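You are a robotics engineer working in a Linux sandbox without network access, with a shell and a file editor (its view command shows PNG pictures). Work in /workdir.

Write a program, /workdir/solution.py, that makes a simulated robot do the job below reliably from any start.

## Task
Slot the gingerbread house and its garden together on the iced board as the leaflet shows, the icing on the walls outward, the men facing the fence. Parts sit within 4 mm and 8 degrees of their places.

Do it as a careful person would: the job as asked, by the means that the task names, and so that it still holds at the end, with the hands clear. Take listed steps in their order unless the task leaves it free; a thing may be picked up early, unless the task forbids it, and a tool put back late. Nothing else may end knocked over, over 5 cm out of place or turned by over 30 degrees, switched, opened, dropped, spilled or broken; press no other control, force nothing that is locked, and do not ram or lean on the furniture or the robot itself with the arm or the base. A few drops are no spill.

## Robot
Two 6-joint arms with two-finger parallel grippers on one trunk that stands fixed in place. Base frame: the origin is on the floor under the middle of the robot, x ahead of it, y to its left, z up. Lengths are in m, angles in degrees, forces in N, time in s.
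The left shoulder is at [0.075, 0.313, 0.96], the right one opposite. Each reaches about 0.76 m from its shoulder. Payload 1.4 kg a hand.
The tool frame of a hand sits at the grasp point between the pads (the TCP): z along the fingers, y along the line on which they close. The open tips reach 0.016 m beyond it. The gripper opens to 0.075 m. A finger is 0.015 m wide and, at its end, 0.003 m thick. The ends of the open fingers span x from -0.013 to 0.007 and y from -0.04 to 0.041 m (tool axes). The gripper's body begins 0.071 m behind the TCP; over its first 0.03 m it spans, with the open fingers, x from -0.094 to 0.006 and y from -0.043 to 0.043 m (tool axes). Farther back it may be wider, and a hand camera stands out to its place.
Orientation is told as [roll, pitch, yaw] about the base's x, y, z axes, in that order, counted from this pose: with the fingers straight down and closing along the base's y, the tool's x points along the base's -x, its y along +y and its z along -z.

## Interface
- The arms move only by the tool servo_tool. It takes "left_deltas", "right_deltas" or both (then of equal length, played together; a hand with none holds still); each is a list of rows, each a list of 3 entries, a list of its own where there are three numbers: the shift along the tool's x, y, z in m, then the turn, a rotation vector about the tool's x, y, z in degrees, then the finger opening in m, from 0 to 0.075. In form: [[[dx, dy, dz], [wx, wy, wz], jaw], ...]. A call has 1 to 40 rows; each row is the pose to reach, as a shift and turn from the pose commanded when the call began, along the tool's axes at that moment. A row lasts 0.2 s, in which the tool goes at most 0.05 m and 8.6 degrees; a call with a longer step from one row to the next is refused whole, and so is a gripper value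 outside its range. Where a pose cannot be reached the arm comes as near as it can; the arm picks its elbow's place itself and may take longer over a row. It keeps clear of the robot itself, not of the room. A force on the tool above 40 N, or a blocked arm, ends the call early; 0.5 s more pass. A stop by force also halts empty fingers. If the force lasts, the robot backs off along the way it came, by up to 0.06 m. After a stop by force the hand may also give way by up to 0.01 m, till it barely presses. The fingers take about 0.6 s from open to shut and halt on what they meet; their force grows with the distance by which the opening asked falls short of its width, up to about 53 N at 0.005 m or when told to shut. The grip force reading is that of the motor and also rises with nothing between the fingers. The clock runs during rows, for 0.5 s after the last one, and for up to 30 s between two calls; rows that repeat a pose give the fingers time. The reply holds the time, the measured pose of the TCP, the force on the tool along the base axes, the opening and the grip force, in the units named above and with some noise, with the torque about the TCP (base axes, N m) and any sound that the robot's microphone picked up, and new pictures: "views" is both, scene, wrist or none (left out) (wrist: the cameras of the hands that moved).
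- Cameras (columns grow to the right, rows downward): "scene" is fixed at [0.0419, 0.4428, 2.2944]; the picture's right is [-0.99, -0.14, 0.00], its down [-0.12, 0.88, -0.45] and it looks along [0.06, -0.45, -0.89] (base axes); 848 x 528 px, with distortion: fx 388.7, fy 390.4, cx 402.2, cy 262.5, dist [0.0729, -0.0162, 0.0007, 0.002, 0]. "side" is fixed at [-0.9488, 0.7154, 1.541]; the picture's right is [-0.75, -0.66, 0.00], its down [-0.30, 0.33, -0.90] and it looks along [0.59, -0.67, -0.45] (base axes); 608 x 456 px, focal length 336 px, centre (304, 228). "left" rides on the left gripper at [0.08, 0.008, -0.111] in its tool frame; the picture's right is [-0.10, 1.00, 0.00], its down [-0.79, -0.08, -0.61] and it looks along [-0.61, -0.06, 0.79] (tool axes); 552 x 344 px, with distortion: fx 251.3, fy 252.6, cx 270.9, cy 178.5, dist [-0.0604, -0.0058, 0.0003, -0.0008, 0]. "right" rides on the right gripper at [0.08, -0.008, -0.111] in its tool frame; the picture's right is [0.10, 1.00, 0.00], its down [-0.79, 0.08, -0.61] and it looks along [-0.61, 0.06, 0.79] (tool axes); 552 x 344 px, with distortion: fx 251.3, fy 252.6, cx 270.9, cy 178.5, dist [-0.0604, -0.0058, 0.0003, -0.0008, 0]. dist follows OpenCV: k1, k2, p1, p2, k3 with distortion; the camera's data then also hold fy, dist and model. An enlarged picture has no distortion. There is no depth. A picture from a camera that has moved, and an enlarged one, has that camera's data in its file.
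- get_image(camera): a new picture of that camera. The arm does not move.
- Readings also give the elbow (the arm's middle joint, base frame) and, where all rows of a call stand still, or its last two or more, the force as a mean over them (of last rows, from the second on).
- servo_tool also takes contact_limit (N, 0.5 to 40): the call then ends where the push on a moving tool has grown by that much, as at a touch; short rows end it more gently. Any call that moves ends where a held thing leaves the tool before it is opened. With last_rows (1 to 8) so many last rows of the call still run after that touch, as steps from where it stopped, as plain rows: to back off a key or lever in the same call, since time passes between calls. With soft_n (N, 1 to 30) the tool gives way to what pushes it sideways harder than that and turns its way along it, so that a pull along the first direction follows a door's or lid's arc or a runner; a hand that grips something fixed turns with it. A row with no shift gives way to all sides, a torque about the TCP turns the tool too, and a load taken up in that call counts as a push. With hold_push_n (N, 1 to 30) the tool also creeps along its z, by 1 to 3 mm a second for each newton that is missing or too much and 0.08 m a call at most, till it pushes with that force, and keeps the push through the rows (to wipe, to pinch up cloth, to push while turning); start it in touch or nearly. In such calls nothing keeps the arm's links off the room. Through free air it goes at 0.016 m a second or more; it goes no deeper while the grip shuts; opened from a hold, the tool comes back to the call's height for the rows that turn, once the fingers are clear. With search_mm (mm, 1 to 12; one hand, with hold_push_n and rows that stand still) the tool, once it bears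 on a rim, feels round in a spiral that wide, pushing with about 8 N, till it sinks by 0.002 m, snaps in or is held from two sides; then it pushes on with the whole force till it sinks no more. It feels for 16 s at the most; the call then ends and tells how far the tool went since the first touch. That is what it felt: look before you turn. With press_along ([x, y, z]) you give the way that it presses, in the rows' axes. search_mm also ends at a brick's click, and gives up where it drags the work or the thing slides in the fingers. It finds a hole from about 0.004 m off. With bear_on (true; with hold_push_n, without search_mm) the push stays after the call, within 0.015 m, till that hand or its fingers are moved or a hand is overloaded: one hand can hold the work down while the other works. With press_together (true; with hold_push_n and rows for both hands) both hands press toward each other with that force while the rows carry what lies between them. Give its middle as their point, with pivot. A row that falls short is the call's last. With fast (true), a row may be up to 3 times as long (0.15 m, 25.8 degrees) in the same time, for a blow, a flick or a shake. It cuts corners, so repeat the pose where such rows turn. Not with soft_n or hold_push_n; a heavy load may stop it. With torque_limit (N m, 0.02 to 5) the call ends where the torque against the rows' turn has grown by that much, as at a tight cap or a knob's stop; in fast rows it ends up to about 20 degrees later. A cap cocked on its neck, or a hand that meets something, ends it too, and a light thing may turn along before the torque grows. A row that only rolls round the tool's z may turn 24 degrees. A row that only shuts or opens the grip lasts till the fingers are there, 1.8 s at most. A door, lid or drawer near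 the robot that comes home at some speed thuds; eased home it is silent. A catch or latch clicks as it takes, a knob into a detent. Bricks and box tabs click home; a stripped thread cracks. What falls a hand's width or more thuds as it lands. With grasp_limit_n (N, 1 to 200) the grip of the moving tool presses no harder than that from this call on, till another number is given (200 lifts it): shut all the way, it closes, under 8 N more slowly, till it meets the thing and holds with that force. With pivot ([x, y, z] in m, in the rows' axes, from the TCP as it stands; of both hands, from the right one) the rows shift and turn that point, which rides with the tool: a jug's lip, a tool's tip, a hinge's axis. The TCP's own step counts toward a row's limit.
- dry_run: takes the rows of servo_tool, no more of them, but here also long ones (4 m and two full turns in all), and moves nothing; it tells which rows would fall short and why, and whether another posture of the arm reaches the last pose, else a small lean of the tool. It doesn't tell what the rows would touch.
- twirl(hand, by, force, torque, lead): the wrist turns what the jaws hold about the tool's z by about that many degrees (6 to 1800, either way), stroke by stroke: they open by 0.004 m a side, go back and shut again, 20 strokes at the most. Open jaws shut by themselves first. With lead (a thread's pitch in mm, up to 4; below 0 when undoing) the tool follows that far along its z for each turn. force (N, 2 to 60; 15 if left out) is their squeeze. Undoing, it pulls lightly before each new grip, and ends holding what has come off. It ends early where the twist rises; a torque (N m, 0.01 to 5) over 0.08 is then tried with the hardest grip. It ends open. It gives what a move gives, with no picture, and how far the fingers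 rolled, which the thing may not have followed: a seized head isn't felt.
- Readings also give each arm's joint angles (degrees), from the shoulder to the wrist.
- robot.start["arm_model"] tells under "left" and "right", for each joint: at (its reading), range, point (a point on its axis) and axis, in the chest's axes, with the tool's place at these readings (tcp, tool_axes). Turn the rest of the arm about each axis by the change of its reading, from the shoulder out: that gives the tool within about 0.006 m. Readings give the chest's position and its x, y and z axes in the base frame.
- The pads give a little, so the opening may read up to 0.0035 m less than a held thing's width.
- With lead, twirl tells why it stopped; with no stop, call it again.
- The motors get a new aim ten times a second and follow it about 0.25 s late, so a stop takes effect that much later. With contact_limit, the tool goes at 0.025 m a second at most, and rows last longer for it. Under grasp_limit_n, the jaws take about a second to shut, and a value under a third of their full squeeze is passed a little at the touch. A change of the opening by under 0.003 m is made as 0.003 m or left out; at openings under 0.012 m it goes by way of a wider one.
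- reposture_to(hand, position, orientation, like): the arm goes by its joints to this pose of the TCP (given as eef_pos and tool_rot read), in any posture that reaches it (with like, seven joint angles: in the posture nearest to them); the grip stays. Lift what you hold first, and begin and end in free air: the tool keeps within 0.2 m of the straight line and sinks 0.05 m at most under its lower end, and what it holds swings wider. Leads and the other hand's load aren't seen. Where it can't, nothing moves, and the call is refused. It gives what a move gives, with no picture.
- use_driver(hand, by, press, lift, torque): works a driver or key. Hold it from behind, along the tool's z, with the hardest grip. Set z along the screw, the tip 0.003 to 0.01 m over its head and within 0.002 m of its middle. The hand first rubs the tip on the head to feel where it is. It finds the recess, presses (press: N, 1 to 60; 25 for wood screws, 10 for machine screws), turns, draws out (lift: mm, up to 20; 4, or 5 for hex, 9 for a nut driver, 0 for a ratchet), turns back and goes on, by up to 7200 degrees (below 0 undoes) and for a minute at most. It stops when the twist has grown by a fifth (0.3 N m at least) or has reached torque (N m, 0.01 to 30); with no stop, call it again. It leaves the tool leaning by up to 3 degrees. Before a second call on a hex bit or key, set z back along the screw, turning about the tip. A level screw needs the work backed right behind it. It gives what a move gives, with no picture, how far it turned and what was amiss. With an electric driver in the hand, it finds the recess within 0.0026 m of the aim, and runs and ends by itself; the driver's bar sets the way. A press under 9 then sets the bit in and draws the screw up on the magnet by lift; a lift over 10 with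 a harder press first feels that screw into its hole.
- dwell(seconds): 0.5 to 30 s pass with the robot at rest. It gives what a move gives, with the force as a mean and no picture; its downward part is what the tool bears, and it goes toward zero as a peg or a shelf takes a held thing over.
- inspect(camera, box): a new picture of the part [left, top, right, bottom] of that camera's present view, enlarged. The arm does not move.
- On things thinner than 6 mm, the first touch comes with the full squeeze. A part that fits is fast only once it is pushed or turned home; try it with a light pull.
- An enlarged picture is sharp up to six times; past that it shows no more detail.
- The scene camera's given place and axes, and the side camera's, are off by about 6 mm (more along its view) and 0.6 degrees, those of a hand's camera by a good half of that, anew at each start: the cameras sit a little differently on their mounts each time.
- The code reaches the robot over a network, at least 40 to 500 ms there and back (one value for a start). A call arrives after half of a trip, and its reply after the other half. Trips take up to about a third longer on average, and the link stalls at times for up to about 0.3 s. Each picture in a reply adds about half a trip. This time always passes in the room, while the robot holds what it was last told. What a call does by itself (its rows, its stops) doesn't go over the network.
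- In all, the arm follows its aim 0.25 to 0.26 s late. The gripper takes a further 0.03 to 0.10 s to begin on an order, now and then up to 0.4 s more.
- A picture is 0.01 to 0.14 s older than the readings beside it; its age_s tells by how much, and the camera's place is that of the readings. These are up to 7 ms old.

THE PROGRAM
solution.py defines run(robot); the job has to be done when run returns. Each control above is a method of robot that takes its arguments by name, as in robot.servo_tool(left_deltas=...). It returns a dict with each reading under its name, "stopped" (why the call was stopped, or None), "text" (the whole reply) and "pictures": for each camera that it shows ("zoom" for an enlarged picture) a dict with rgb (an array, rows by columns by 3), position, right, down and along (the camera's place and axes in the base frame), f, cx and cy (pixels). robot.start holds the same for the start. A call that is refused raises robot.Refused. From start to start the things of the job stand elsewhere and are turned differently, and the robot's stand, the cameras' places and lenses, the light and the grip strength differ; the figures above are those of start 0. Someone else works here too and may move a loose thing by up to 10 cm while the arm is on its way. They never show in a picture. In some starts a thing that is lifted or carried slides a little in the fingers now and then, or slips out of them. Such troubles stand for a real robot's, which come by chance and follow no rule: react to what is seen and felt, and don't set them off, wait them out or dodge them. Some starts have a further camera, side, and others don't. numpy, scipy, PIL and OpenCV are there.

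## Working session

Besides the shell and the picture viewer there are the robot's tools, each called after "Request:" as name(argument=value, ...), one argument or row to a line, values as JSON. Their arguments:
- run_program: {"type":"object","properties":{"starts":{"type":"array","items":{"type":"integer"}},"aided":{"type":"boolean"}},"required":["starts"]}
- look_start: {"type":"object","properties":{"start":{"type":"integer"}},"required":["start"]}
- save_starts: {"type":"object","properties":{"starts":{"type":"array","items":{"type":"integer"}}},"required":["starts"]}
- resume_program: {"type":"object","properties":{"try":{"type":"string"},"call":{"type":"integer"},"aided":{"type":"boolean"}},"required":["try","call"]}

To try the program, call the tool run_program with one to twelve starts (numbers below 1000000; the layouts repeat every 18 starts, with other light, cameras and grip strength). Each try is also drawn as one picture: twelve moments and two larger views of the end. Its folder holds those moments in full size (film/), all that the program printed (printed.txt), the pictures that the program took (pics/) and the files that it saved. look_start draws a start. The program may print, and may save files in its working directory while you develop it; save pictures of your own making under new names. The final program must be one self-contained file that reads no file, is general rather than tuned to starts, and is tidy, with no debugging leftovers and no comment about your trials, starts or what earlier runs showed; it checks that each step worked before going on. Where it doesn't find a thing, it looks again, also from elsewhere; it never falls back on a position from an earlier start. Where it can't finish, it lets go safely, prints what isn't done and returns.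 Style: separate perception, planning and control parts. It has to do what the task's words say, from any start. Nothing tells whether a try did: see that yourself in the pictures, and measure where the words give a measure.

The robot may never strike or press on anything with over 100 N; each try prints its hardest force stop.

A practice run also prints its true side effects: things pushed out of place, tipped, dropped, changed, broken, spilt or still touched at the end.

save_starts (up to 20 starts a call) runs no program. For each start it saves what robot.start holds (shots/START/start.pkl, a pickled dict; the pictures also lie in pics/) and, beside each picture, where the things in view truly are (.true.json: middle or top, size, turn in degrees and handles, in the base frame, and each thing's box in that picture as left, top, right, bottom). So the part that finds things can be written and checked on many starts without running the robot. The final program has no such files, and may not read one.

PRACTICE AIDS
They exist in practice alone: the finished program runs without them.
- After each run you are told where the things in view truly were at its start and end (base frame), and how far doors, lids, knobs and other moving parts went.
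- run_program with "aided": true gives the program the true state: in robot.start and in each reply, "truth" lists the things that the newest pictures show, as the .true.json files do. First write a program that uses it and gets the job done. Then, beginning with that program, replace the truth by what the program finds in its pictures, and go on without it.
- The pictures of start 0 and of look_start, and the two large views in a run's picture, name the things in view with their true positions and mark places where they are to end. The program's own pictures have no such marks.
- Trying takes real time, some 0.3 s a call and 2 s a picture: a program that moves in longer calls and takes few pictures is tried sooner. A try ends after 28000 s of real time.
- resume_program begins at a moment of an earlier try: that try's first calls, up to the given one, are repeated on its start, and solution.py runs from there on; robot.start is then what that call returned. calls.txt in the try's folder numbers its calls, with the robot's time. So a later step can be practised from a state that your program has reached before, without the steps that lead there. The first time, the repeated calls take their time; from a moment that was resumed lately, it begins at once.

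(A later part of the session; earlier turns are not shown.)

```bash
cd /workdir; cat src/a_geometry.py src/b_kit.py src/b_robot.py
```

```text
"""Build the gingerbread house and its garden on the iced board, in the leaflet's order.

Parts of this file: geometry, the kit's shapes, perception, planning, control, and the job.
Lengths are in metres and angles in radians, except where a name or comment says mm or degrees.
"""
import functools

import cv2
import numpy as np
from scipy.spatial.transform import Rotation

# ======================================================================================
# Geometry
# ======================================================================================

MM = 1e-3
DEG = np.pi / 180
UP = np.array([0.0, 0.0, 1.0])
FINGERS_DOWN = np.diag([-1.0, 1.0, -1.0, 1.0])


def pose(x=0.0, y=0.0, z=0.0, yaw=0.0, pitch=0.0, roll=0.0):
    """4 x 4 pose from a place and from turns about the fixed x (roll), y (pitch) and z (yaw) axes."""
    T = np.eye(4)
    T[:3, :3] = Rotation.from_euler("xyz", [roll, pitch, yaw]).as_matrix()
    T[:3, 3] = x, y, z
    return T


def placed(x, y, z=0.0, yaw=0.0):
    """The same for a level pose in millimetres and degrees."""
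    return pose(x * MM, y * MM, z * MM, yaw * DEG)


def inverse(T):
    out = np.eye(4)
    out[:3, :3] = T[:3, :3].T
    out[:3, 3] = -T[:3, :3].T @ T[:3, 3]
    return out


def apply(T, points):
    """Points moved by one pose, or by each of an array of poses."""
    if T.ndim == 2:
        return np.asarray(points) @ T[:3, :3].T + T[:3, 3]
    return points @ T[:, :3, :3].transpose(0, 2, 1) + T[:, None, :3, 3]


def from_step(step):
    """Pose from six numbers: a shift and a rotation vector."""
    T = np.eye(4)
    T[:3, :3] = Rotation.from_rotvec(step[3:]).as_matrix()
    T[:3, 3] = step[:3]
    return T


def to_step(T):
    return np.r_[T[:3, 3], Rotation.from_matrix(T[:3, :3]).as_rotvec()]


def gap(A, B):
    """The step that leads from pose A to pose B, in A's axes."""
    return to_step(inverse(A) @ B)


def blend(A, B, share):
    return A @ from_step(gap(A, B) * share)


def shifted(T, shift):
    out = T.copy()
    out[..., :3, 3] += shift
    return out


def yaw_of(T):
    return np.arctan2(T[1, 0], T[0, 0])


def wrap(angle):
    return (angle + np.pi) % (2 * np.pi) - np.pi


def unit(v):
    return v / np.maximum(np.linalg.norm(v, axis=-1, keepdims=True), 1e-12)


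def spread(shift_mm, turn_deg):
    """Six standard deviations of a pose, each given as one number or as three."""
    return np.r_[np.ones(3) * shift_mm * MM, np.ones(3) * turn_deg * DEG]


class Prism:
    """A flat outline with holes (mm), drawn out along one axis from `low` to `high` (mm)."""

    AXES = {"z": np.eye(3), "y": np.array([[1.0, 0, 0], [0, 0, 1], [0, 1, 0]]),
            "x": np.array([[0.0, 1, 0], [0, 0, 1], [1, 0, 0]])}

    def __init__(self, outline, holes, axis, low, high, colour):
        self.rings = [self._wound(outline, 1)] + [self._wound(hole, -1) for hole in holes]
        self.axes = self.AXES[axis]
        self.low, self.high, self.colour = low * MM, high * MM, colour
        self.starts = np.vstack(self.rings)
        self.sides = np.vstack([np.roll(ring, -1, 0) - ring for ring in self.rings])
        self.box = np.array([[*self.starts.min(0), self.low], [*self.starts.max(0), self.high]])

    @staticmethod
    def _wound(ring, sense):
        ring = np.array(ring, float) * MM
        after = np.roll(ring, -1, 0)
        area = np.sum(ring[:, 0] * after[:, 1] - ring[:, 1] * after[:, 0])
        return ring if area * sense > 0 else ring[::-1]

    def edges(self):
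        """Each convex edge as (start, end, normal of one face, normal of the other, is a hole's edge)."""
        for number, ring in enumerate(self.rings):
            after = np.roll(ring, -1, 0)
            along = unit(after - ring)
            normals = np.c_[along[:, 1], -along[:, 0], np.zeros(len(ring))]
            for i in range(len(ring)):
                found = [([*ring[i], level], [*after[i], level], cap * UP, normals[i])
                         for level, cap in ((self.low, -1), (self.high, 1))]
                if np.cross(normals[i - 1], normals[i])[2] > 1e-3:
                    found.append(([*ring[i], self.low], [*ring[i], self.high], normals[i - 1], normals[i]))
                for edge in found:
                    yield (*(np.array(edge) @ self.axes), number > 0)

    def _covers(self, flat):
        """Whether points of the outline's plane lie on the material."""
        rel = flat[:, None, :] - self.starts
        rise = self.sides[:, 1]
        spans = (rel[..., 1] < 0) != (rel[..., 1] < rise)
        left = rel[..., 0] < self.sides[:, 0] * rel[..., 1] / np.where(rise == 0, 1, rise)
        return (spans & left).sum(1) % 2 == 1

    def hides(self, eye, points):
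        """Whether the prism lies between the eye and each point."""
        eye, rays = self.axes @ eye, (points - eye) @ self.axes.T
        ends = (self.box[:, None, :] - eye) / np.where(np.abs(rays) < 1e-9, 1e-9, rays)
        enter, leave = np.maximum(ends.min(0).max(1), 0), np.minimum(ends.max(0).min(1), 1)
        hidden = enter < leave
        if hidden.any():
            first = eye[:2] + rays[hidden, :2] * enter[hidden, None]
            run = rays[hidden, :2] * (leave - enter)[hidden, None]
            rel = self.starts - first[:, None, :]
            det = run[:, None, 0] * self.sides[:, 1] - run[:, None, 1] * self.sides[:, 0]
            det = np.where(np.abs(det) < 1e-15, 1e-15, det)
            on_run = (rel[..., 0] * self.sides[:, 1] - rel[..., 1] * self.sides[:, 0]) / det
            on_side = (rel[..., 0] * run[:, None, 1] - rel[..., 1] * run[:, None, 0]) / det
            crosses = ((on_run >= 0) & (on_run <= 1) & (on_side >= 0) & (on_side <= 1)).any(1)
            hidden[hidden] = crosses | self._covers(first + run / 2)
        return hidden

    def distance(self, points):
        """How far each point is from the prism; negative inside."""
        local = points @ self.axes.T
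        rel = local[:, None, :2] - self.starts
        share = np.clip((rel * self.sides).sum(2) / (self.sides ** 2).sum(1), 0, 1)
        flat = np.linalg.norm(rel - share[..., None] * self.sides, axis=2).min(1)
        flat = np.where(self._covers(local[:, :2]), -flat, flat)
        deep = np.maximum(self.low - local[:, 2], local[:, 2] - self.high)
        return np.hypot(np.maximum(flat, 0), np.maximum(deep, 0)) + np.minimum(np.maximum(flat, deep), 0)


class Shape:
    """Prisms that make one rigid thing, with points strung along its edges for matching to pictures."""

    def __init__(self, *prisms, spacing=1.0):
        self.prisms = prisms
        rows, colours = [], []
        for prism in prisms:
            for start, end, first, second, in_hole in prism.edges():
                length = np.linalg.norm(end - start)
                count = max(1, int(length / (spacing * MM)))
                for k in range(count):
                    share = (k + 0.5) / count
                    rows.append(np.r_[start + (end - start) * share, (end - start) / length, first, second,
                                      in_hole, min(share, 1 - share) * length, length / count])
                    colours.append(prism.colour)
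        rows = np.array(rows)
        self.points, self.along, self.first, self.second = (rows[:, k:k + 3] for k in (0, 3, 6, 9))
        self.in_hole, self.to_corner, self.pitch = rows[:, 12] > 0, rows[:, 13], rows[:, 14]
        self.colours = np.array(colours)
        self.box = np.array([self.points.min(0), self.points.max(0)])
        self.sparse = self.points[::max(1, len(self.points) // 150)]

    def distance(self, points):
        return np.min([prism.distance(points) for prism in self.prisms], axis=0)


class Body:
    """A frame that hangs on another frame (or on the robot's base), with a shape if it is a thing."""

    def __init__(self, name, shape=None, local=None, parent=None):
        self.name, self.shape, self.parent = name, shape, parent
        self.local = np.eye(4) if local is None else local

    @property
    def world(self):
        return self.local if self.parent is None else self.parent.world @ self.local

    def hangs_on(self, other):
        return self is other or (self.parent is not None and self.parent.hangs_on(other))

    def hang_on(self, parent):
        """Change the parent without moving."""
        world = self.world
        self.parent, self.local = parent, world if parent is None else inverse(parent.world) @ world


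# ======================================================================================
# The kit: shapes of its parts, and their places in the racks and on the board (mm)
# ======================================================================================
# A biscuit's frame: origin in the middle of its foot, x along it, z up, icing toward -y.
# The board's frame: origin in the middle of its top, x along it, the fence toward -y.
# A rack's frame: origin on its top under the gable, axes as those of the biscuits in it.

WHITE, WOOD, GINGER, RED, GREEN, CANDY, BLACK = range(7)
THICK = 7.0
SLOT = 8.0
SLOT_DEPTH = 12.0
ROOF_PITCH = 40 * DEG
APEX = 125.0


def mirrored(half):
    return [*half, *((-x, y) for x, y in half[::-1] if x != 0)]


def rectangle(x, y, width, depth):
    return [(x + a * width / 2, y + b * depth / 2) for a, b in ((-1, -1), (1, -1), (1, 1), (-1, 1))]


def arc(x, y, radius, first=0, last=345, count=24):
    return [(x + radius * np.cos(a), y + radius * np.sin(a)) for a in np.linspace(first, last, count) * DEG]


def biscuit(half, holes=(), colour=GINGER):
    return Shape(Prism(mirrored(half), holes, "y", -THICK / 2, THICK / 2, colour))


def on_slope(down, out):
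    """The point of a gable's outline that lies so far down from its apex and so far out from its slope."""
    cos, sin = np.cos(ROOF_PITCH), np.sin(ROOF_PITCH)
    return down * cos + out * sin, APEX - down * sin + out * cos


def gable(holes):
    peg = [on_slope(*p) for p in ((30.5, 0), (30.5, 7), (28, 10), (21, 10), (18.5, 7), (18.5, 0))]
    return biscuit([(55, 0), (56, 2), (56, 78), (44.2, 87.9), (44.2, 48), (35.8, 48), (35.8, 84), (34.5, 96),
                    *peg, (0, APEX)], holes)


def rack_shape(side, slots):
    holes = [arc(side * x, y, 6.7) if length is None else rectangle(side * x, y, length, SLOT)
             for x, y, length in slots]
    return Shape(Prism(rectangle(side * 45, -110, 240, 280), holes, "z", -17, 0, WOOD))


DOOR_GABLE = gable([mirrored([(12, 12), *arc(0, 47, 12, 0, 90, 4)[:-1], (0, 59)])])
WINDOW_GABLE = gable([])
WALL = biscuit([(30.6, 0), (31.8, 4), (31.8, 36), (40.2, 36), (40.2, 4), (41.4, 0), (52, 0), (52, 72)])
DOOR = biscuit([(11.5, 0), (12.5, 2), *arc(0, 44.5, 12.5, 0, 90, 5)[:-1], (0, 57)], colour=RED)
SHORT_TREE = biscuit([(13, 0), (14, 2), (14, 20), (28, 20), (17.5, 44), (22.5, 44), (12, 68), (5.4, 68),
                      (4.2, 64), (4.2, 44)], colour=GREEN)
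TALL_TREE = biscuit([(4.2, 32), (4.2, 4), (5.4, 0), (14, 0), (14, 8), (28, 8), (17.5, 32), (22.5, 32), (12, 56),
                     (17, 56), (0, 86)], colour=GREEN)
MAN = biscuit([(15, 0), (16, 2), (16, 16), (14.5, 18), (9.5, 42), (20, 42), (24, 45), (25, 49), (24, 53), (20, 56),
               (6, 56), *arc(0, 66.5, 11.5, -40, 90, 7)[:-1], (0, 78)], [[(-3, 17), (3, 17), (0, 27)]])
FENCE = biscuit([(37, 0), (38, 2), (38, 36), (28.5, 46), (19, 36), (9.5, 46), (0, 36)])
POST = Shape(Prism(arc(0, 0, 6), [], "z", 0, 60, CANDY))
RIDGE_STICK = Shape(Prism(arc(0, 0, 6), [], "x", -55, 55, CANDY))
# A roof's frame: origin in the middle of its underside, x toward the eave, y along the ridge.
ROOF_HOLE, KNOB = -20.0, -5.0
ROOF = Shape(Prism(rectangle(0, 0, 86, 112), [rectangle(ROOF_HOLE, y, 14.3, 9.2) for y in (-36, 36)], "z", 0, THICK,
                   GINGER),
             Prism(arc(KNOB, 0, 10), [], "z", THICK, 20, RED), Prism(arc(KNOB, 0, 8), [], "z", 20, 23, RED))

BOARD_SLOTS = [(0, 76, 113.4, SLOT), (0, 4, 113.4, SLOT), (19, -17, SLOT, 26.2), (-108, 35, 29.2, SLOT),
               (108, 20, 33.2, SLOT), (-70, -45, 33.2, SLOT), (-88, -90, 77.4, SLOT), (88, -90, 77.4, SLOT)]
BOARD = Shape(Prism([p for x, y, a in ((128, 98, 0), (-128, 98, 90), (-128, -98, 180), (128, -98, 270))
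                     for p in arc(x, y, 12, a, a + 90, 4)],
                    [rectangle(*slot) for slot in BOARD_SLOTS] + [arc(x, -90, 6.7) for x in (-28, 28)],
                    "z", -SLOT_DEPTH, 0, WHITE))
RACK_SLOTS = [(0, 0, 114), (0, -60, 106), (115, -60, 33.2), (-15, -115, 78), (135, -115, None), (115, 0, 29.5)]
RACKS = {"left": rack_shape(1, RACK_SLOTS + [(70, -115, 26.5)]), "right": rack_shape(-1, RACK_SLOTS)}


class Slab(Body):
    """The board or a rack: it lies loose on the table, its top `height` above it."""

    def __init__(self, name, shape, height):
        super().__init__(name, shape)
        self.height = height * MM
        self.found = False

    def covers(self, point):
        local = apply(inverse(self.world), point)[:2]
        return bool(((local > self.shape.box[0, :2]) & (local < self.shape.box[1, :2])).all())


class Kind:
    """How one kind of part is held and put in.

    spots: where (x, z) the fingers may take it. width: what is then between them. headings: turns of the hand
    about the part's z. turns: turns about its z that leave the part as it was. It comes down along its z; it is
    clear of everything `rise` above its place, and has to find its opening `entry` above it.
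    """

    def __init__(self, shape, spots, width=THICK, headings=(0, 180), tilt=55, turns=(0,), rise=22, entry=SLOT_DEPTH):
        self.shape, self.width, self.rise, self.entry = shape, width * MM, rise * MM, entry * MM
        self.turns = np.array([placed(0, 0, 0, turn) for turn in turns])
        self.grips = np.array([placed(x, 0, z, heading) @ pose(pitch=lean * DEG) @ FINGERS_DOWN
                               for x, z in spots for heading in headings for lean in range(-tilt, tilt + 1, 5)])


class Part(Body):
    """A piece of the kit. `home` is its slot in its hand's rack (None if it lies loose), `goal` its place."""

    def __init__(self, name, kind, hand, home, goal):
        super().__init__(name, kind.shape)
        self.kind, self.hand, self.goal = kind, hand, goal
        self.home = None if home is None else placed(SIDES[hand] * home[0], home[1], -SLOT_DEPTH)
        self.found = self.fitted = False


def kit_parts():
    """All parts, in the order in which the leaflet puts them together."""
    either_way, any_way, foot = (0, 180), range(0, 360, 15), -SLOT_DEPTH
    wall = Kind(WALL, [(0, 66), (-12, 66), (12, 66)], rise=94, entry=48)
    roof = Kind(ROOF, [(KNOB, 23)], 20, any_way, 40, rise=24, entry=10)
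    man, fence = Kind(MAN, [(0, 68)]), Kind(FENCE, [(0, 35)], turns=either_way)
    post = Kind(POST, [(0, 52)], 12, any_way, 30, any_way)
    slope = placed(0, 0, APEX + foot) @ pose(pitch=ROOF_PITCH) @ placed(24.5 - ROOF_HOLE, 0)
    return [
        Part("door gable", Kind(DOOR_GABLE, [(0, 113)]), "left", (0, 0), placed(0, 4, foot)),
        Part("window gable", Kind(WINDOW_GABLE, [(0, 113)]), "right", (0, 0), placed(0, 76, foot, 180)),
        Part("left wall", wall, "left", (0, -60), placed(-40, 40, 0, -90)),
        Part("right wall", wall, "right", (0, -60), placed(40, 40, 0, 90)),
        Part("door", Kind(DOOR, [(0, 52), (-5, 52), (5, 52)], turns=either_way), "left", (70, -115),
             placed(19, -17, foot, 90)),
        Part("left roof", roof, "left", None, placed(0, 40, 0, 180) @ slope),
        Part("right roof", roof, "right", None, placed(0, 40) @ slope),
        Part("ridge stick", Kind(RIDGE_STICK, [(0, 10)], 12, tilt=30, turns=either_way, rise=20, entry=0), "right",
             None, placed(0, 40, APEX + foot + 7, 90)),
        Part("short tree", Kind(SHORT_TREE, [(0, 48)], turns=either_way), "left", (115, 0), placed(-108, 35, foot)),
        Part("tall tree", Kind(TALL_TREE, [(0, 76)], turns=either_way, rise=66, entry=32), "right", (115, 0),
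             placed(-108, 35, 0, 90)),
        Part("left man", man, "left", (115, -60), placed(-70, -45, foot)),
        Part("right man", man, "right", (115, -60), placed(108, 20, foot)),
        Part("left fence", fence, "left", (-15, -115), placed(-88, -90, foot)),
        Part("right fence", fence, "right", (-15, -115), placed(88, -90, foot)),
        Part("left post", post, "left", (135, -115), placed(-28, -90, foot)),
        Part("right post", post, "right", (135, -115), placed(28, -90, foot))]


# ======================================================================================
# The robot: links of an arm, and the shape of a gripper
# ======================================================================================
# Joints: base turn, shoulder, elbow, wrist pitch, wrist yaw, roll. `side` is 1 for left, -1 for right.

SIDES = {"left": 1, "right": -1}
ARM_BASE = np.array([0.06, 0.3, 0.96])
SHOULDER_OUT, UPPER_ARM, WRIST, HAND_LENGTH, TCP_OUT = 0.02, 0.264, 0.074, 0.1663, 0.044
FOREARM, FOREARM_BEND = np.hypot(0.245, 0.06), np.arctan2(0.06, 0.245)
JOINT_RANGE = np.array([[-148, 173], [-88, 118], [2, 175], [-88, 88], [2, 178], [-118, 118]]) * DEG
CAMERA_MOUNTS = {"left": from_step([0.08, 0.008, -0.11, -0.4965, -0.546, 1.6025]),
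                 "right": from_step([0.08, -0.008, -0.11, -0.5335, -0.483, 1.416])}
WIDE_OPEN = 0.075
RELEASE = 0.009
TABLE_HEIGHT = ARM_BASE[2] - 0.22


def dot(a, b):
    return (a * b).sum(-1)


def arm_plane(azimuth):
    """The level directions along the arm and across it."""
    cos, sin = np.cos(azimuth), np.sin(azimuth)
    return np.stack([cos, sin, 0 * cos], -1), np.stack([-sin, cos, 0 * cos], -1)


def tool_pose(side, joints):
    """Pose of the tool for one set of joint angles or for an array of them."""
    turn, shoulder, elbow, pitch, yaw, roll = (np.asarray(joints)[..., k, None] for k in range(6))
    out, across = arm_plane(-side * turn[..., 0])
    fore, lean, swing = shoulder + elbow - FOREARM_BEND, np.pi - shoulder - elbow - pitch, side * (yaw - np.pi / 2)
    down = np.sin(lean) * out - np.cos(lean) * UP
    wrist = (ARM_BASE * [1, side, 1] + (SHOULDER_OUT + UPPER_ARM * np.sin(shoulder) + FOREARM * np.sin(fore)) * out
             + (UPPER_ARM * np.cos(shoulder) + FOREARM * np.cos(fore)) * UP + WRIST * down)
    z = np.cos(swing) * down + np.sin(swing) * across
    back = -np.cos(lean) * out - np.sin(lean) * UP
    x = np.cos(roll) * back - side * np.sin(roll) * np.cross(z, back)
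    T = np.zeros(z.shape[:-1] + (4, 4))
    T[..., :3, :] = np.stack([x, np.cross(z, x), z, wrist + HAND_LENGTH * z + TCP_OUT * x], -1)
    T[..., 3, 3] = 1
    return T


def joint_angles(side, T):
    """Joint angles for one pose of the tool or for an array of them. Out of reach, the arm is straight."""
    x, z = T[..., :3, 0], T[..., :3, 2]
    wrist = T[..., :3, 3] - HAND_LENGTH * z - TCP_OUT * x - ARM_BASE * [1, side, 1]
    azimuth = np.arctan2(wrist[..., 1], wrist[..., 0])
    out, across = arm_plane(azimuth)
    lean = np.arctan2(dot(z, out), -z[..., 2])
    far = dot(wrist, out) - SHOULDER_OUT - WRIST * np.sin(lean)
    high = wrist[..., 2] + WRIST * np.cos(lean)
    bend = np.arccos(np.clip((far ** 2 + high ** 2 - UPPER_ARM ** 2 - FOREARM ** 2) / (2 * UPPER_ARM * FOREARM), -1, 1))
    shoulder = np.arctan2(far, high) - np.arctan2(FOREARM * np.sin(bend), UPPER_ARM + FOREARM * np.cos(bend))
    elbow = bend + FOREARM_BEND
    back = -np.cos(lean)[..., None] * out - np.sin(lean)[..., None] * UP
    return np.stack([-side * azimuth, shoulder, elbow, np.pi - shoulder - elbow - lean,
                     np.pi / 2 + side * np.arcsin(np.clip(dot(z, across), -1, 1)),
                     -side * np.arctan2(dot(x, np.cross(z, back)), dot(x, back))], -1)


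def joint_margin(joints):
    """Degrees by which the joints keep off their stops, and the elbow off the straight arm."""
    stops = np.minimum(joints - JOINT_RANGE[:, 0], JOINT_RANGE[:, 1] - joints).min(-1)
    return np.minimum(stops, (joints[..., 2] - FOREARM_BEND) / 2 - 6 * DEG) / DEG


def jacobian(side, joints):
    """Shift and turn of the tool, in its own axes, for a unit turn of each joint."""
    here = tool_pose(side, joints)
    return np.array([gap(here, T) for T in tool_pose(side, joints + np.eye(6) * 1e-5)]).T / 1e-5


# A finger (mm, tool frame): the x of its flat front, its thickness by z, and the x of its back by z.
FINGER_FRONT, FINGER_END = 5.4, 13.7
FINGER_THICKNESS = [(2.9, FINGER_END), (2.9, 12), (7.6, -14), (14.4, -30), (22.7, -50), (23.3, -58), (23.3, -66)]
FINGER_BACK = [(-6.6, FINGER_END), (-9.4, 10), (-18.1, 0), (-27.9, -15), (-37.4, -30), (-48.5, -45), (-72, -55),
               (-94, -66)]


def finger_shape(side):
    """The two faces of a finger that make its outline for the hand's camera, with its pad at y = 0."""
    front = [(0, -66), (0, FINGER_END), *((side * y, z) for y, z in FINGER_THICKNESS)]
    pad = [(FINGER_FRONT, -66), (FINGER_FRONT, FINGER_END), *FINGER_BACK]
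    return Shape(Prism(front, [], "x", FINGER_FRONT - 0.2, FINGER_FRONT, BLACK),
                 Prism(pad, [], "y", min(0, side * 0.2), max(0, side * 0.2), BLACK))


FINGERS = {side: finger_shape(side) for side in (-1, 1)}
GRIPPER = Shape(Prism([(FINGER_FRONT, -66), (FINGER_FRONT, FINGER_END), *FINGER_BACK], [], "y", -11, 11, BLACK),
                Prism([(8, -50), (8, -110), (-8, -110), (-8, -280), (-80, -280), (-80, -110), (-94, -110), (-94, -60),
                       (-60, -50)], [], "y", -45, 45, BLACK),
                Prism(rectangle(85, -122, 46, 48), [], "y", -32, 32, BLACK), spacing=10)


def box_points(low, high, spacing):
    axes = [np.linspace(a, b, int(np.ceil((b - a) / spacing)) + 1) for a, b in zip(low, high)]
    grid = np.stack(np.meshgrid(*axes), -1).reshape(-1, 3)
    return grid[((grid == low) | (grid == high)).any(1)]


@functools.lru_cache
def gripper_points(opening):
    """Points over the outside of the fingers, the gripper's body and its camera."""
    parts = [box_points((-94, -45, -110), (8, 45, -70), 15), box_points((-80, -38, -200), (-8, 38, -110), 24),
             box_points((62, -32, -146), (108, 32, -98), 12)]
    for z in (16, 12, 8, 4, 0, -5, -10, -16, -22, -29, -36, -44, -52, -60):
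        thick, back = (np.interp(-z, [-p[1] for p in line], [p[0] for p in line])
                       for line in (FINGER_THICKNESS, FINGER_BACK))
        ring = box_points((back, 0, z), (FINGER_FRONT + 1, thick, z), 6 if z > -20 else 10) + [0, opening / MM / 2, 0]
        parts += [ring, ring * [1, -1, 1]]
    return np.vstack(parts) * MM
```

```bash
cd /workdir; cat src/c_perception.py
```

```text
# ======================================================================================
# Perception
# ======================================================================================

def rising(value, low, high):
    return np.clip((value - low) / (high - low), 0, 1)


def colour_share(rgb, colour):
    """How much (0 to 1) white-balanced pixels look like a colour of the kit."""
    red, green, blue = (np.log(rgb[..., k] + 6) for k in range(3))
    warm, yellow = red - green, green - blue
    if colour == GINGER:
        return rising(warm, 0.3, 0.46) * rising(yellow, 0.15, 0.35)
    if colour == RED:
        return rising(warm, 0.5, 0.8) * rising(-yellow, -0.35, -0.15)
    if colour == GREEN:
        return rising(-warm, 0.05, 0.3) * rising(yellow, 0.0, 0.2)
    if colour == WOOD:
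        return rising(-warm, -0.3, -0.2) * rising(yellow, 0.1, 0.2)
    if colour == BLACK:
        return rising(-green, -np.log(110), -np.log(70)) * rising(-np.abs(red - blue), -0.5, -0.25)
    if colour == CANDY:
        return rising(-yellow, -0.24, -0.12) * rising(red, np.log(60), np.log(90)) * rising(warm, -0.2, -0.1)
    return rising(-np.abs(red - blue), -0.32, -0.18) * rising(green, np.log(80), np.log(120))


class Picture:
    """One image with its lens. `camera` is a frame with x to the right, y down and z along the view."""

    def __init__(self, data, camera, balance=(1.0, 1.0, 1.0)):
        self.camera = camera
        self.rgb = np.asarray(data["rgb"], np.float32) * np.asarray(balance, np.float32)
        self.height, self.width = self.rgb.shape[:2]
        self.focal = np.array([data["f"], data.get("fy", data["f"])])
        self.centre = np.array([data["cx"], data["cy"]])
        self.dist = np.array(data.get("dist", np.zeros(5)))
        self.blocked = np.zeros((self.height, self.width), np.uint8)
        self._shares = {}

    @staticmethod
    def reported_pose(data):
        T = np.eye(4)
        T[:3, :3] = Rotation.from_matrix(np.array([data["right"], data["down"], data["along"]]).T).as_matrix()
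        T[:3, 3] = data["position"]
        return T

    def pixels(self, local):
        """Pixels of points given in the camera's frame; far outside the picture if they are not in front."""
        flat = local[..., :2] / np.maximum(local[..., 2:], 1e-3)
        x, y = flat[..., 0], flat[..., 1]
        k1, k2, p1, p2, k3 = self.dist
        r = np.minimum(x * x + y * y, 2.5)
        gain = 1 + r * (k1 + r * (k2 + r * k3))
        bent = np.stack([x * gain + 2 * p1 * x * y + p2 * (r + 2 * x * x),
                         y * gain + 2 * p2 * x * y + p1 * (r + 2 * y * y)], -1)
        return np.where((r < 2.5)[..., None], self.centre + self.focal * bent, -1e4)

    def project(self, points):
        return self.pixels(apply(inverse(self.camera.world), points))

    def shows(self, pixels, border=3):
        inside = ((pixels > border) & (pixels < np.array([self.width, self.height]) - border)).all(-1)
        columns, rows = np.moveaxis(np.where(inside[..., None], pixels, 0).astype(int), -1, 0)
        return inside & (self.blocked[rows, columns] == 0)

    def hides(self, points, scene):
        return hidden(self.camera.world[:3, 3], points, [body for body in scene if not self.camera.hangs_on(body)])

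    def block(self, hand, opening):
        """Leave out what the gripper's body hides and, if their opening is given, what the fingers hide."""
        self.blocked[:] = 0
        front = FINGER_FRONT * MM
        outlines = [[(front, y * MM, z * MM) for y, z in ((-66, -59), (66, -59), (66, -100), (-66, -100))]]
        for side, shape in FINGERS.items() if opening is not None else ():
            face, pad = (prism.starts for prism in shape.prisms)
            outlines += [[(front, y + side * opening / 2, z) for y, z in face],
                         [(x, side * opening / 2, z) for x, z in pad]]
        for outline in outlines:
            ring = np.array(outline)
            dense = np.linspace(ring, np.roll(ring, -1, 0), 6, axis=1).reshape(-1, 3)
            pixels = self.project(apply(hand.world, dense))
            cv2.fillPoly(self.blocked, [pixels[pixels[:, 0] > -1e4].astype(np.int32)], 1)
        width = 2 * int(self.focal[0] / 110) + 1
        self.blocked = cv2.dilate(self.blocked, np.ones((width, width), np.uint8))

    def sample(self, image, pixels):
        """Values of an image of this picture's size at a two-dimensional array of pixels."""
        return cv2.remap(image, (pixels - 0.5).astype(np.float32), None, cv2.INTER_LINEAR,
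                         borderMode=cv2.BORDER_REPLICATE)

    def share(self, colour, blur=0.0):
        if (colour, blur) not in self._shares:
            image = colour_share(self.rgb, colour).astype(np.float32) if blur == 0 else \
                cv2.GaussianBlur(self.share(colour), (0, 0), blur)
            self._shares[colour, blur] = image
        return self._shares[colour, blur]


class Contour:
    """The points of a body's edges that a picture should show, and the picture's edges found beside them."""

    def __init__(self, picture, body, scene, spacing=4.0):
        self.picture, self.body = picture, body
        shape = body.shape
        to_camera = inverse(picture.camera.world) @ body.world
        eye = inverse(to_camera)[:3, 3]
        view = unit(eye - shape.points)
        facing = np.c_[(view * shape.first).sum(1), (view * shape.second).sum(1)]
        slab = np.isin(shape.colours, (WHITE, WOOD))
        outline = (facing[:, 0] > 0) != (facing[:, 1] > 0)
        crease = (facing > 0.12).all(1) & ((shape.first * shape.second).sum(1) < 0.8) & (shape.colours != CANDY)
        wanted = np.where(slab, (shape.first[:, 2] > 0.9) & (outline | shape.in_hole), outline | crease)

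        local = apply(to_camera, shape.points)
        pixels = picture.pixels(local)
        tangent = (picture.pixels(local + shape.along @ to_camera[:3, :3].T * 1e-4) - pixels) / 1e-4
        scale = np.linalg.norm(tangent, axis=1)
        wanted &= picture.shows(pixels) & (shape.to_corner * scale > np.where(shape.pitch < 2 * shape.to_corner, 1.5, 0.5))
        walked = np.cumsum(shape.pitch * scale * wanted / np.where(slab & ~shape.in_hole, 3, 1)) // spacing
        index = np.flatnonzero(wanted & (np.diff(walked, prepend=-1) > 0))

        outward = unit(shape.first[index] + shape.second[index])
        lifted = apply(body.world, shape.points[index] + outward * 0.3 * MM)
        index = index[~picture.hides(lifted, scene)]

        self.points, self.colours = shape.points[index], shape.colours[index]
        self.slab, self.crease = slab[index], (crease & ~slab)[index]
        self.in_hole = shape.in_hole[index]
        self.normals = unit(tangent[index][:, ::-1] * [1, -1])
        outward = np.where(self.slab[:, None], shape.second[index], shape.first[index] + shape.second[index])
        beside = picture.pixels(local[index] + outward @ to_camera[:3, :3].T * 1e-4) - pixels[index]
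        self.normals *= np.where((beside * self.normals).sum(1) < 0, -1, 1)[:, None]
        self.found = pixels[index]
        self.strength = np.zeros(len(index))

    def pixels(self):
        return self.picture.project(apply(self.body.world, self.points))

    def misfit(self):
        """Pixels by which each found edge lies outside its point."""
        return ((self.found - self.pixels()) * self.normals).sum(1)

    def match(self, reach):
        """Look along each point's normal, up to `reach` pixels, for the edge that looks like it."""
        if not len(self.points):
            return
        picture, pixels = self.picture, self.pixels()
        offsets = np.arange(-reach - 3, reach + 3.1, 0.5)
        line = pixels[:, None] + self.normals[:, None] * offsets[:, None]
        side = self.normals[:, None, ::-1] * [1, -1]
        profile = sum(picture.sample(picture.rgb, line + side * k) for k in (-1, 0, 1)) / 3
        change = (profile[:, 4:-8] + profile[:, 5:-7] - profile[:, 7:-5] - profile[:, 8:-4]) / 2
        inner, outer = profile[:, 2:-10], profile[:, 10:-2]
        offsets = offsets[6:-6]
        size = np.where(self.slab[:, None], np.maximum(change.mean(2), 0), np.linalg.norm(change, axis=2) / 1.7)
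        likeness = np.zeros_like(size)
        for colour in np.unique(self.colours):
            rows = self.colours == colour
            inside, outside = colour_share(inner[rows], colour), colour_share(outer[rows], colour)
            likeness[rows] = np.where(self.slab[rows, None], 0.4 + 0.6 * inside,
                                      np.where(self.crease[rows, None], 0.6 * inside * outside,
                                               inside * (1 - 0.6 * outside)))
        level = np.maximum(inner, outer).mean(2) + 25
        score = likeness * np.tanh(size / level / 0.2) * np.exp(-0.5 * (offsets / reach) ** 2)
        peak = np.zeros(size.shape, bool)
        peak[:, 1:-1] = (size[:, 1:-1] > size[:, :-2]) & (size[:, 1:-1] >= size[:, 2:]) & (size[:, 1:-1] > 3)
        score = np.where(peak & picture.shows(line[:, 6:-6], 1), score, 0)
        rows, best = np.arange(len(score)), np.clip(score.argmax(1), 1, len(offsets) - 2)
        before, at, after = (size[rows, best + k] for k in (-1, 0, 1))
        fine = np.clip(0.5 * (before - after) / np.minimum(before - 2 * at + after, -1e-6), -0.5, 0.5)
        self.found = pixels + self.normals * (offsets[best] + 0.5 * fine)[:, None]
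        self.strength = rising(score[rows, best], 0.04, 0.4)

    def hits(self, tolerance=1.2):
        """For each point of the outline, whether it has an edge of the right look within `tolerance` pixels."""
        return ((self.strength > 0.1) & (np.abs(self.misfit()) < tolerance))[~self.crease]


def hidden(eye, points, scene):
    """Whether some body of the scene lies between the eye and each point."""
    covered = np.zeros(len(points), bool)
    for body in scene if len(points) else ():
        back = inverse(body.world)
        local_eye, local = apply(back, eye), apply(back, points)
        for prism in body.shape.prisms:
            covered |= prism.hides(local_eye, local)
    return covered


class Fit:
    """Move frames, each within its spread, till the edges of bodies lie on the edges in pictures.

    `free` maps each frame that may move to its six standard deviations, in its own axes.
    """

    def __init__(self, pictures, bodies, free, scene, reaches=(8, 5, 3, 2), expected=None):
        self.free = list(free)
        self.expected = {node: node.local for node in free} | (expected or {})
        self.stiffness = np.concatenate([np.maximum(free[node], 1e-7) ** -2.0 for node in self.free])
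        for number, reach in enumerate(reaches):
            if number % 2 == 0:
                self.contours = [Contour(picture, body, scene) for picture in pictures for body in bodies]
            for contour in self.contours:
                contour.match(reach)
            for _ in range(3):
                self._step(reach / 4)

    def _step(self, tolerance):
        strain = np.concatenate([gap(self.expected[node], node.local) for node in self.free])
        matrix, vector = np.diag(self.stiffness), -self.stiffness * strain
        for contour in self.contours:
            if len(contour.points):
                misfit, slopes = contour.misfit(), self._slopes(contour)
                weights = contour.strength / (1 + (misfit / tolerance) ** 2) ** 2 / (2 * tolerance) ** 2
                matrix += slopes.T @ (slopes * weights[:, None])
                vector += slopes.T @ (weights * misfit)
        self.covariance = np.linalg.inv(matrix)
        for node, step in zip(self.free, (self.covariance @ vector).reshape(-1, 6)):
            node.local = node.local @ from_step(step)

    def _slopes(self, contour):
        """Pixels that each point moves along its normal for a unit step of each free frame."""
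        camera = contour.picture.camera
        points = apply(contour.body.world, contour.points)
        local = apply(inverse(camera.world), points)
        pull = contour.normals * contour.picture.focal / local[:, 2:]
        pull = np.c_[pull, -(pull * local[:, :2]).sum(1) / local[:, 2]] @ camera.world[:3, :3].T
        slopes = np.zeros((len(points), 6 * len(self.free)))
        for k, node in enumerate(self.free):
            sign = int(contour.body.hangs_on(node)) - int(camera.hangs_on(node))
            if sign:
                T = node.world
                slopes[:, 6 * k:6 * k + 6] = sign * np.c_[pull @ T[:3, :3],
                                                          np.cross(points - T[:3, 3], pull) @ T[:3, :3]]
        return slopes

    def quality(self, bodies):
        """The share of the bodies' outline points that lie on an edge; less where there are only few."""
        hits = [contour.hits() for contour in self.contours if contour.body in bodies]
        return sum(hit.sum() for hit in hits) / (sum(map(len, hits)) + 2 * len(bodies) + 3)


def steps_to_poses(steps):
    T = np.zeros((len(steps), 4, 4))
    T[:, :3, :3], T[:, :3, 3], T[:, 3, 3] = Rotation.from_rotvec(steps[:, 3:]).as_matrix(), steps[:, :3], 1
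    return T


class Search:
    """Rough places of a frame that carries bodies, found by trying many poses on blurred colour maps."""

    def __init__(self, picture, root, bodies, scene, count=160):
        self.picture, self.root = picture, root
        eye = picture.camera.world[:3, 3]
        rows = []
        for body in bodies:
            shape, T = body.shape, body.world
            view = unit(apply(inverse(T), eye) - shape.points)
            slab = np.isin(shape.colours, (WHITE, WOOD))
            outline = (dot(view, shape.first) > 0) != (dot(view, shape.second) > 0)
            index = np.flatnonzero(np.where(slab, shape.first[:, 2] > 0.9, outline))[::3]
            across = unit(np.cross(shape.along[index], view[index]))
            across *= np.sign(dot(across, shape.first[index] + shape.second[index]))[:, None]
            outward = np.where(slab[index, None], shape.second[index], across) @ T[:3, :3].T
            points = apply(T, shape.points[index])
            free = ~picture.hides(points + outward * 0.5 * MM, scene)
            rows.append(np.c_[points, outward, shape.colours[index]][free])
        rows = np.vstack(rows)
        rows = rows[np.linspace(0, len(rows) - 1, min(count, len(rows))).astype(int)]
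        back = inverse(root.world)
        self.points, self.outward = apply(back, rows[:, :3]), rows[:, 3:6] @ back[:3, :3].T
        self.colours = rows[:, 6].astype(int)
        self.metres_per_pixel = np.linalg.norm(rows[:, :3] - eye, axis=1).mean() / picture.focal[0] if len(rows) else 1

    def score(self, to_camera, size):
        """For each pose of the root in the camera's frame, the mean step in colour across the outline."""
        picture, total = self.picture, 0
        blur = round(size / self.metres_per_pixel * 1.4) / 2
        to_camera = to_camera.astype(np.float32)
        for colour in np.unique(self.colours):
            rows = self.colours == colour
            pair = np.vstack([self.points[rows] + k * size * self.outward[rows] for k in (-1, 1)]).astype(np.float32)
            pixels = picture.pixels(pair @ to_camera[:, :3, :3].transpose(0, 2, 1) + to_camera[:, None, :3, 3])
            inside, outside = np.split(picture.sample(picture.share(colour, blur), pixels), 2, axis=1)
            total = total + ((inside - outside) * np.logical_and(*np.split(picture.shows(pixels), 2, axis=1))).sum(1)
        return total / max(len(self.points), 1)

    def scan(self, reach, turns, size, keep):
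        """The best few distinct poses of the root within `reach` of where it is, turned about z by `turns`."""
        offsets = np.arange(-reach, reach + 1e-6, size)
        x, y = (grid.ravel() for grid in np.meshgrid(offsets, offsets))
        steps = [np.c_[x, y, np.zeros((len(x), 3)), np.full(len(x), turn)] for turn in turns]
        seen = inverse(self.picture.camera.world) @ self.root.world
        scores = np.concatenate([self.score(seen @ steps_to_poses(step), size) for step in steps])
        steps, best = np.vstack(steps), []
        while len(best) < keep and scores.max() > 0:
            best.append(steps[scores.argmax()])
            off = steps - best[-1]
            scores[(np.hypot(off[:, 0], off[:, 1]) < 3.1 * size) & (np.abs(wrap(off[:, 5])) < 25 * DEG)] = 0
        return [self.root.local @ T for T in steps_to_poses(np.reshape(best, (-1, 6)))]

    def refine(self, free, sizes):
        """Move the frames in `free`, each within its spread, to the best score nearby. Returns that score."""
        nodes, scale = list(free), np.concatenate(list(free.values()))
        camera, random = self.picture.camera, np.random.default_rng(0)
        mean, cloud = np.zeros(len(scale)), np.eye(len(scale))
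        for size in np.repeat(sizes, 3):
            trials = np.vstack([mean, mean + random.standard_normal((300, len(cloud))) @ cloud])
            root, eye = self.root.world, camera.world
            for node, steps in zip(nodes, np.split(trials * scale, len(nodes), axis=1)):
                change = node.world @ steps_to_poses(steps) @ inverse(node.world)
                root = change @ root if self.root.hangs_on(node) else root
                eye = change @ eye if camera.hangs_on(node) else eye
            scores = self.score(np.linalg.inv(eye) @ root, size) - 0.002 * dot(trials, trials)
            elite = trials[np.argsort(-scores)[:25]]
            cloud = (elite - (0.6 * elite.mean(0) + 0.4 * mean)) * 1.1 / np.sqrt(len(elite))
            mean = elite.mean(0)
        for node, step in zip(nodes, np.split(mean * scale, len(nodes))):
            node.local = node.local @ from_step(step)
        return float(scores.max())
```

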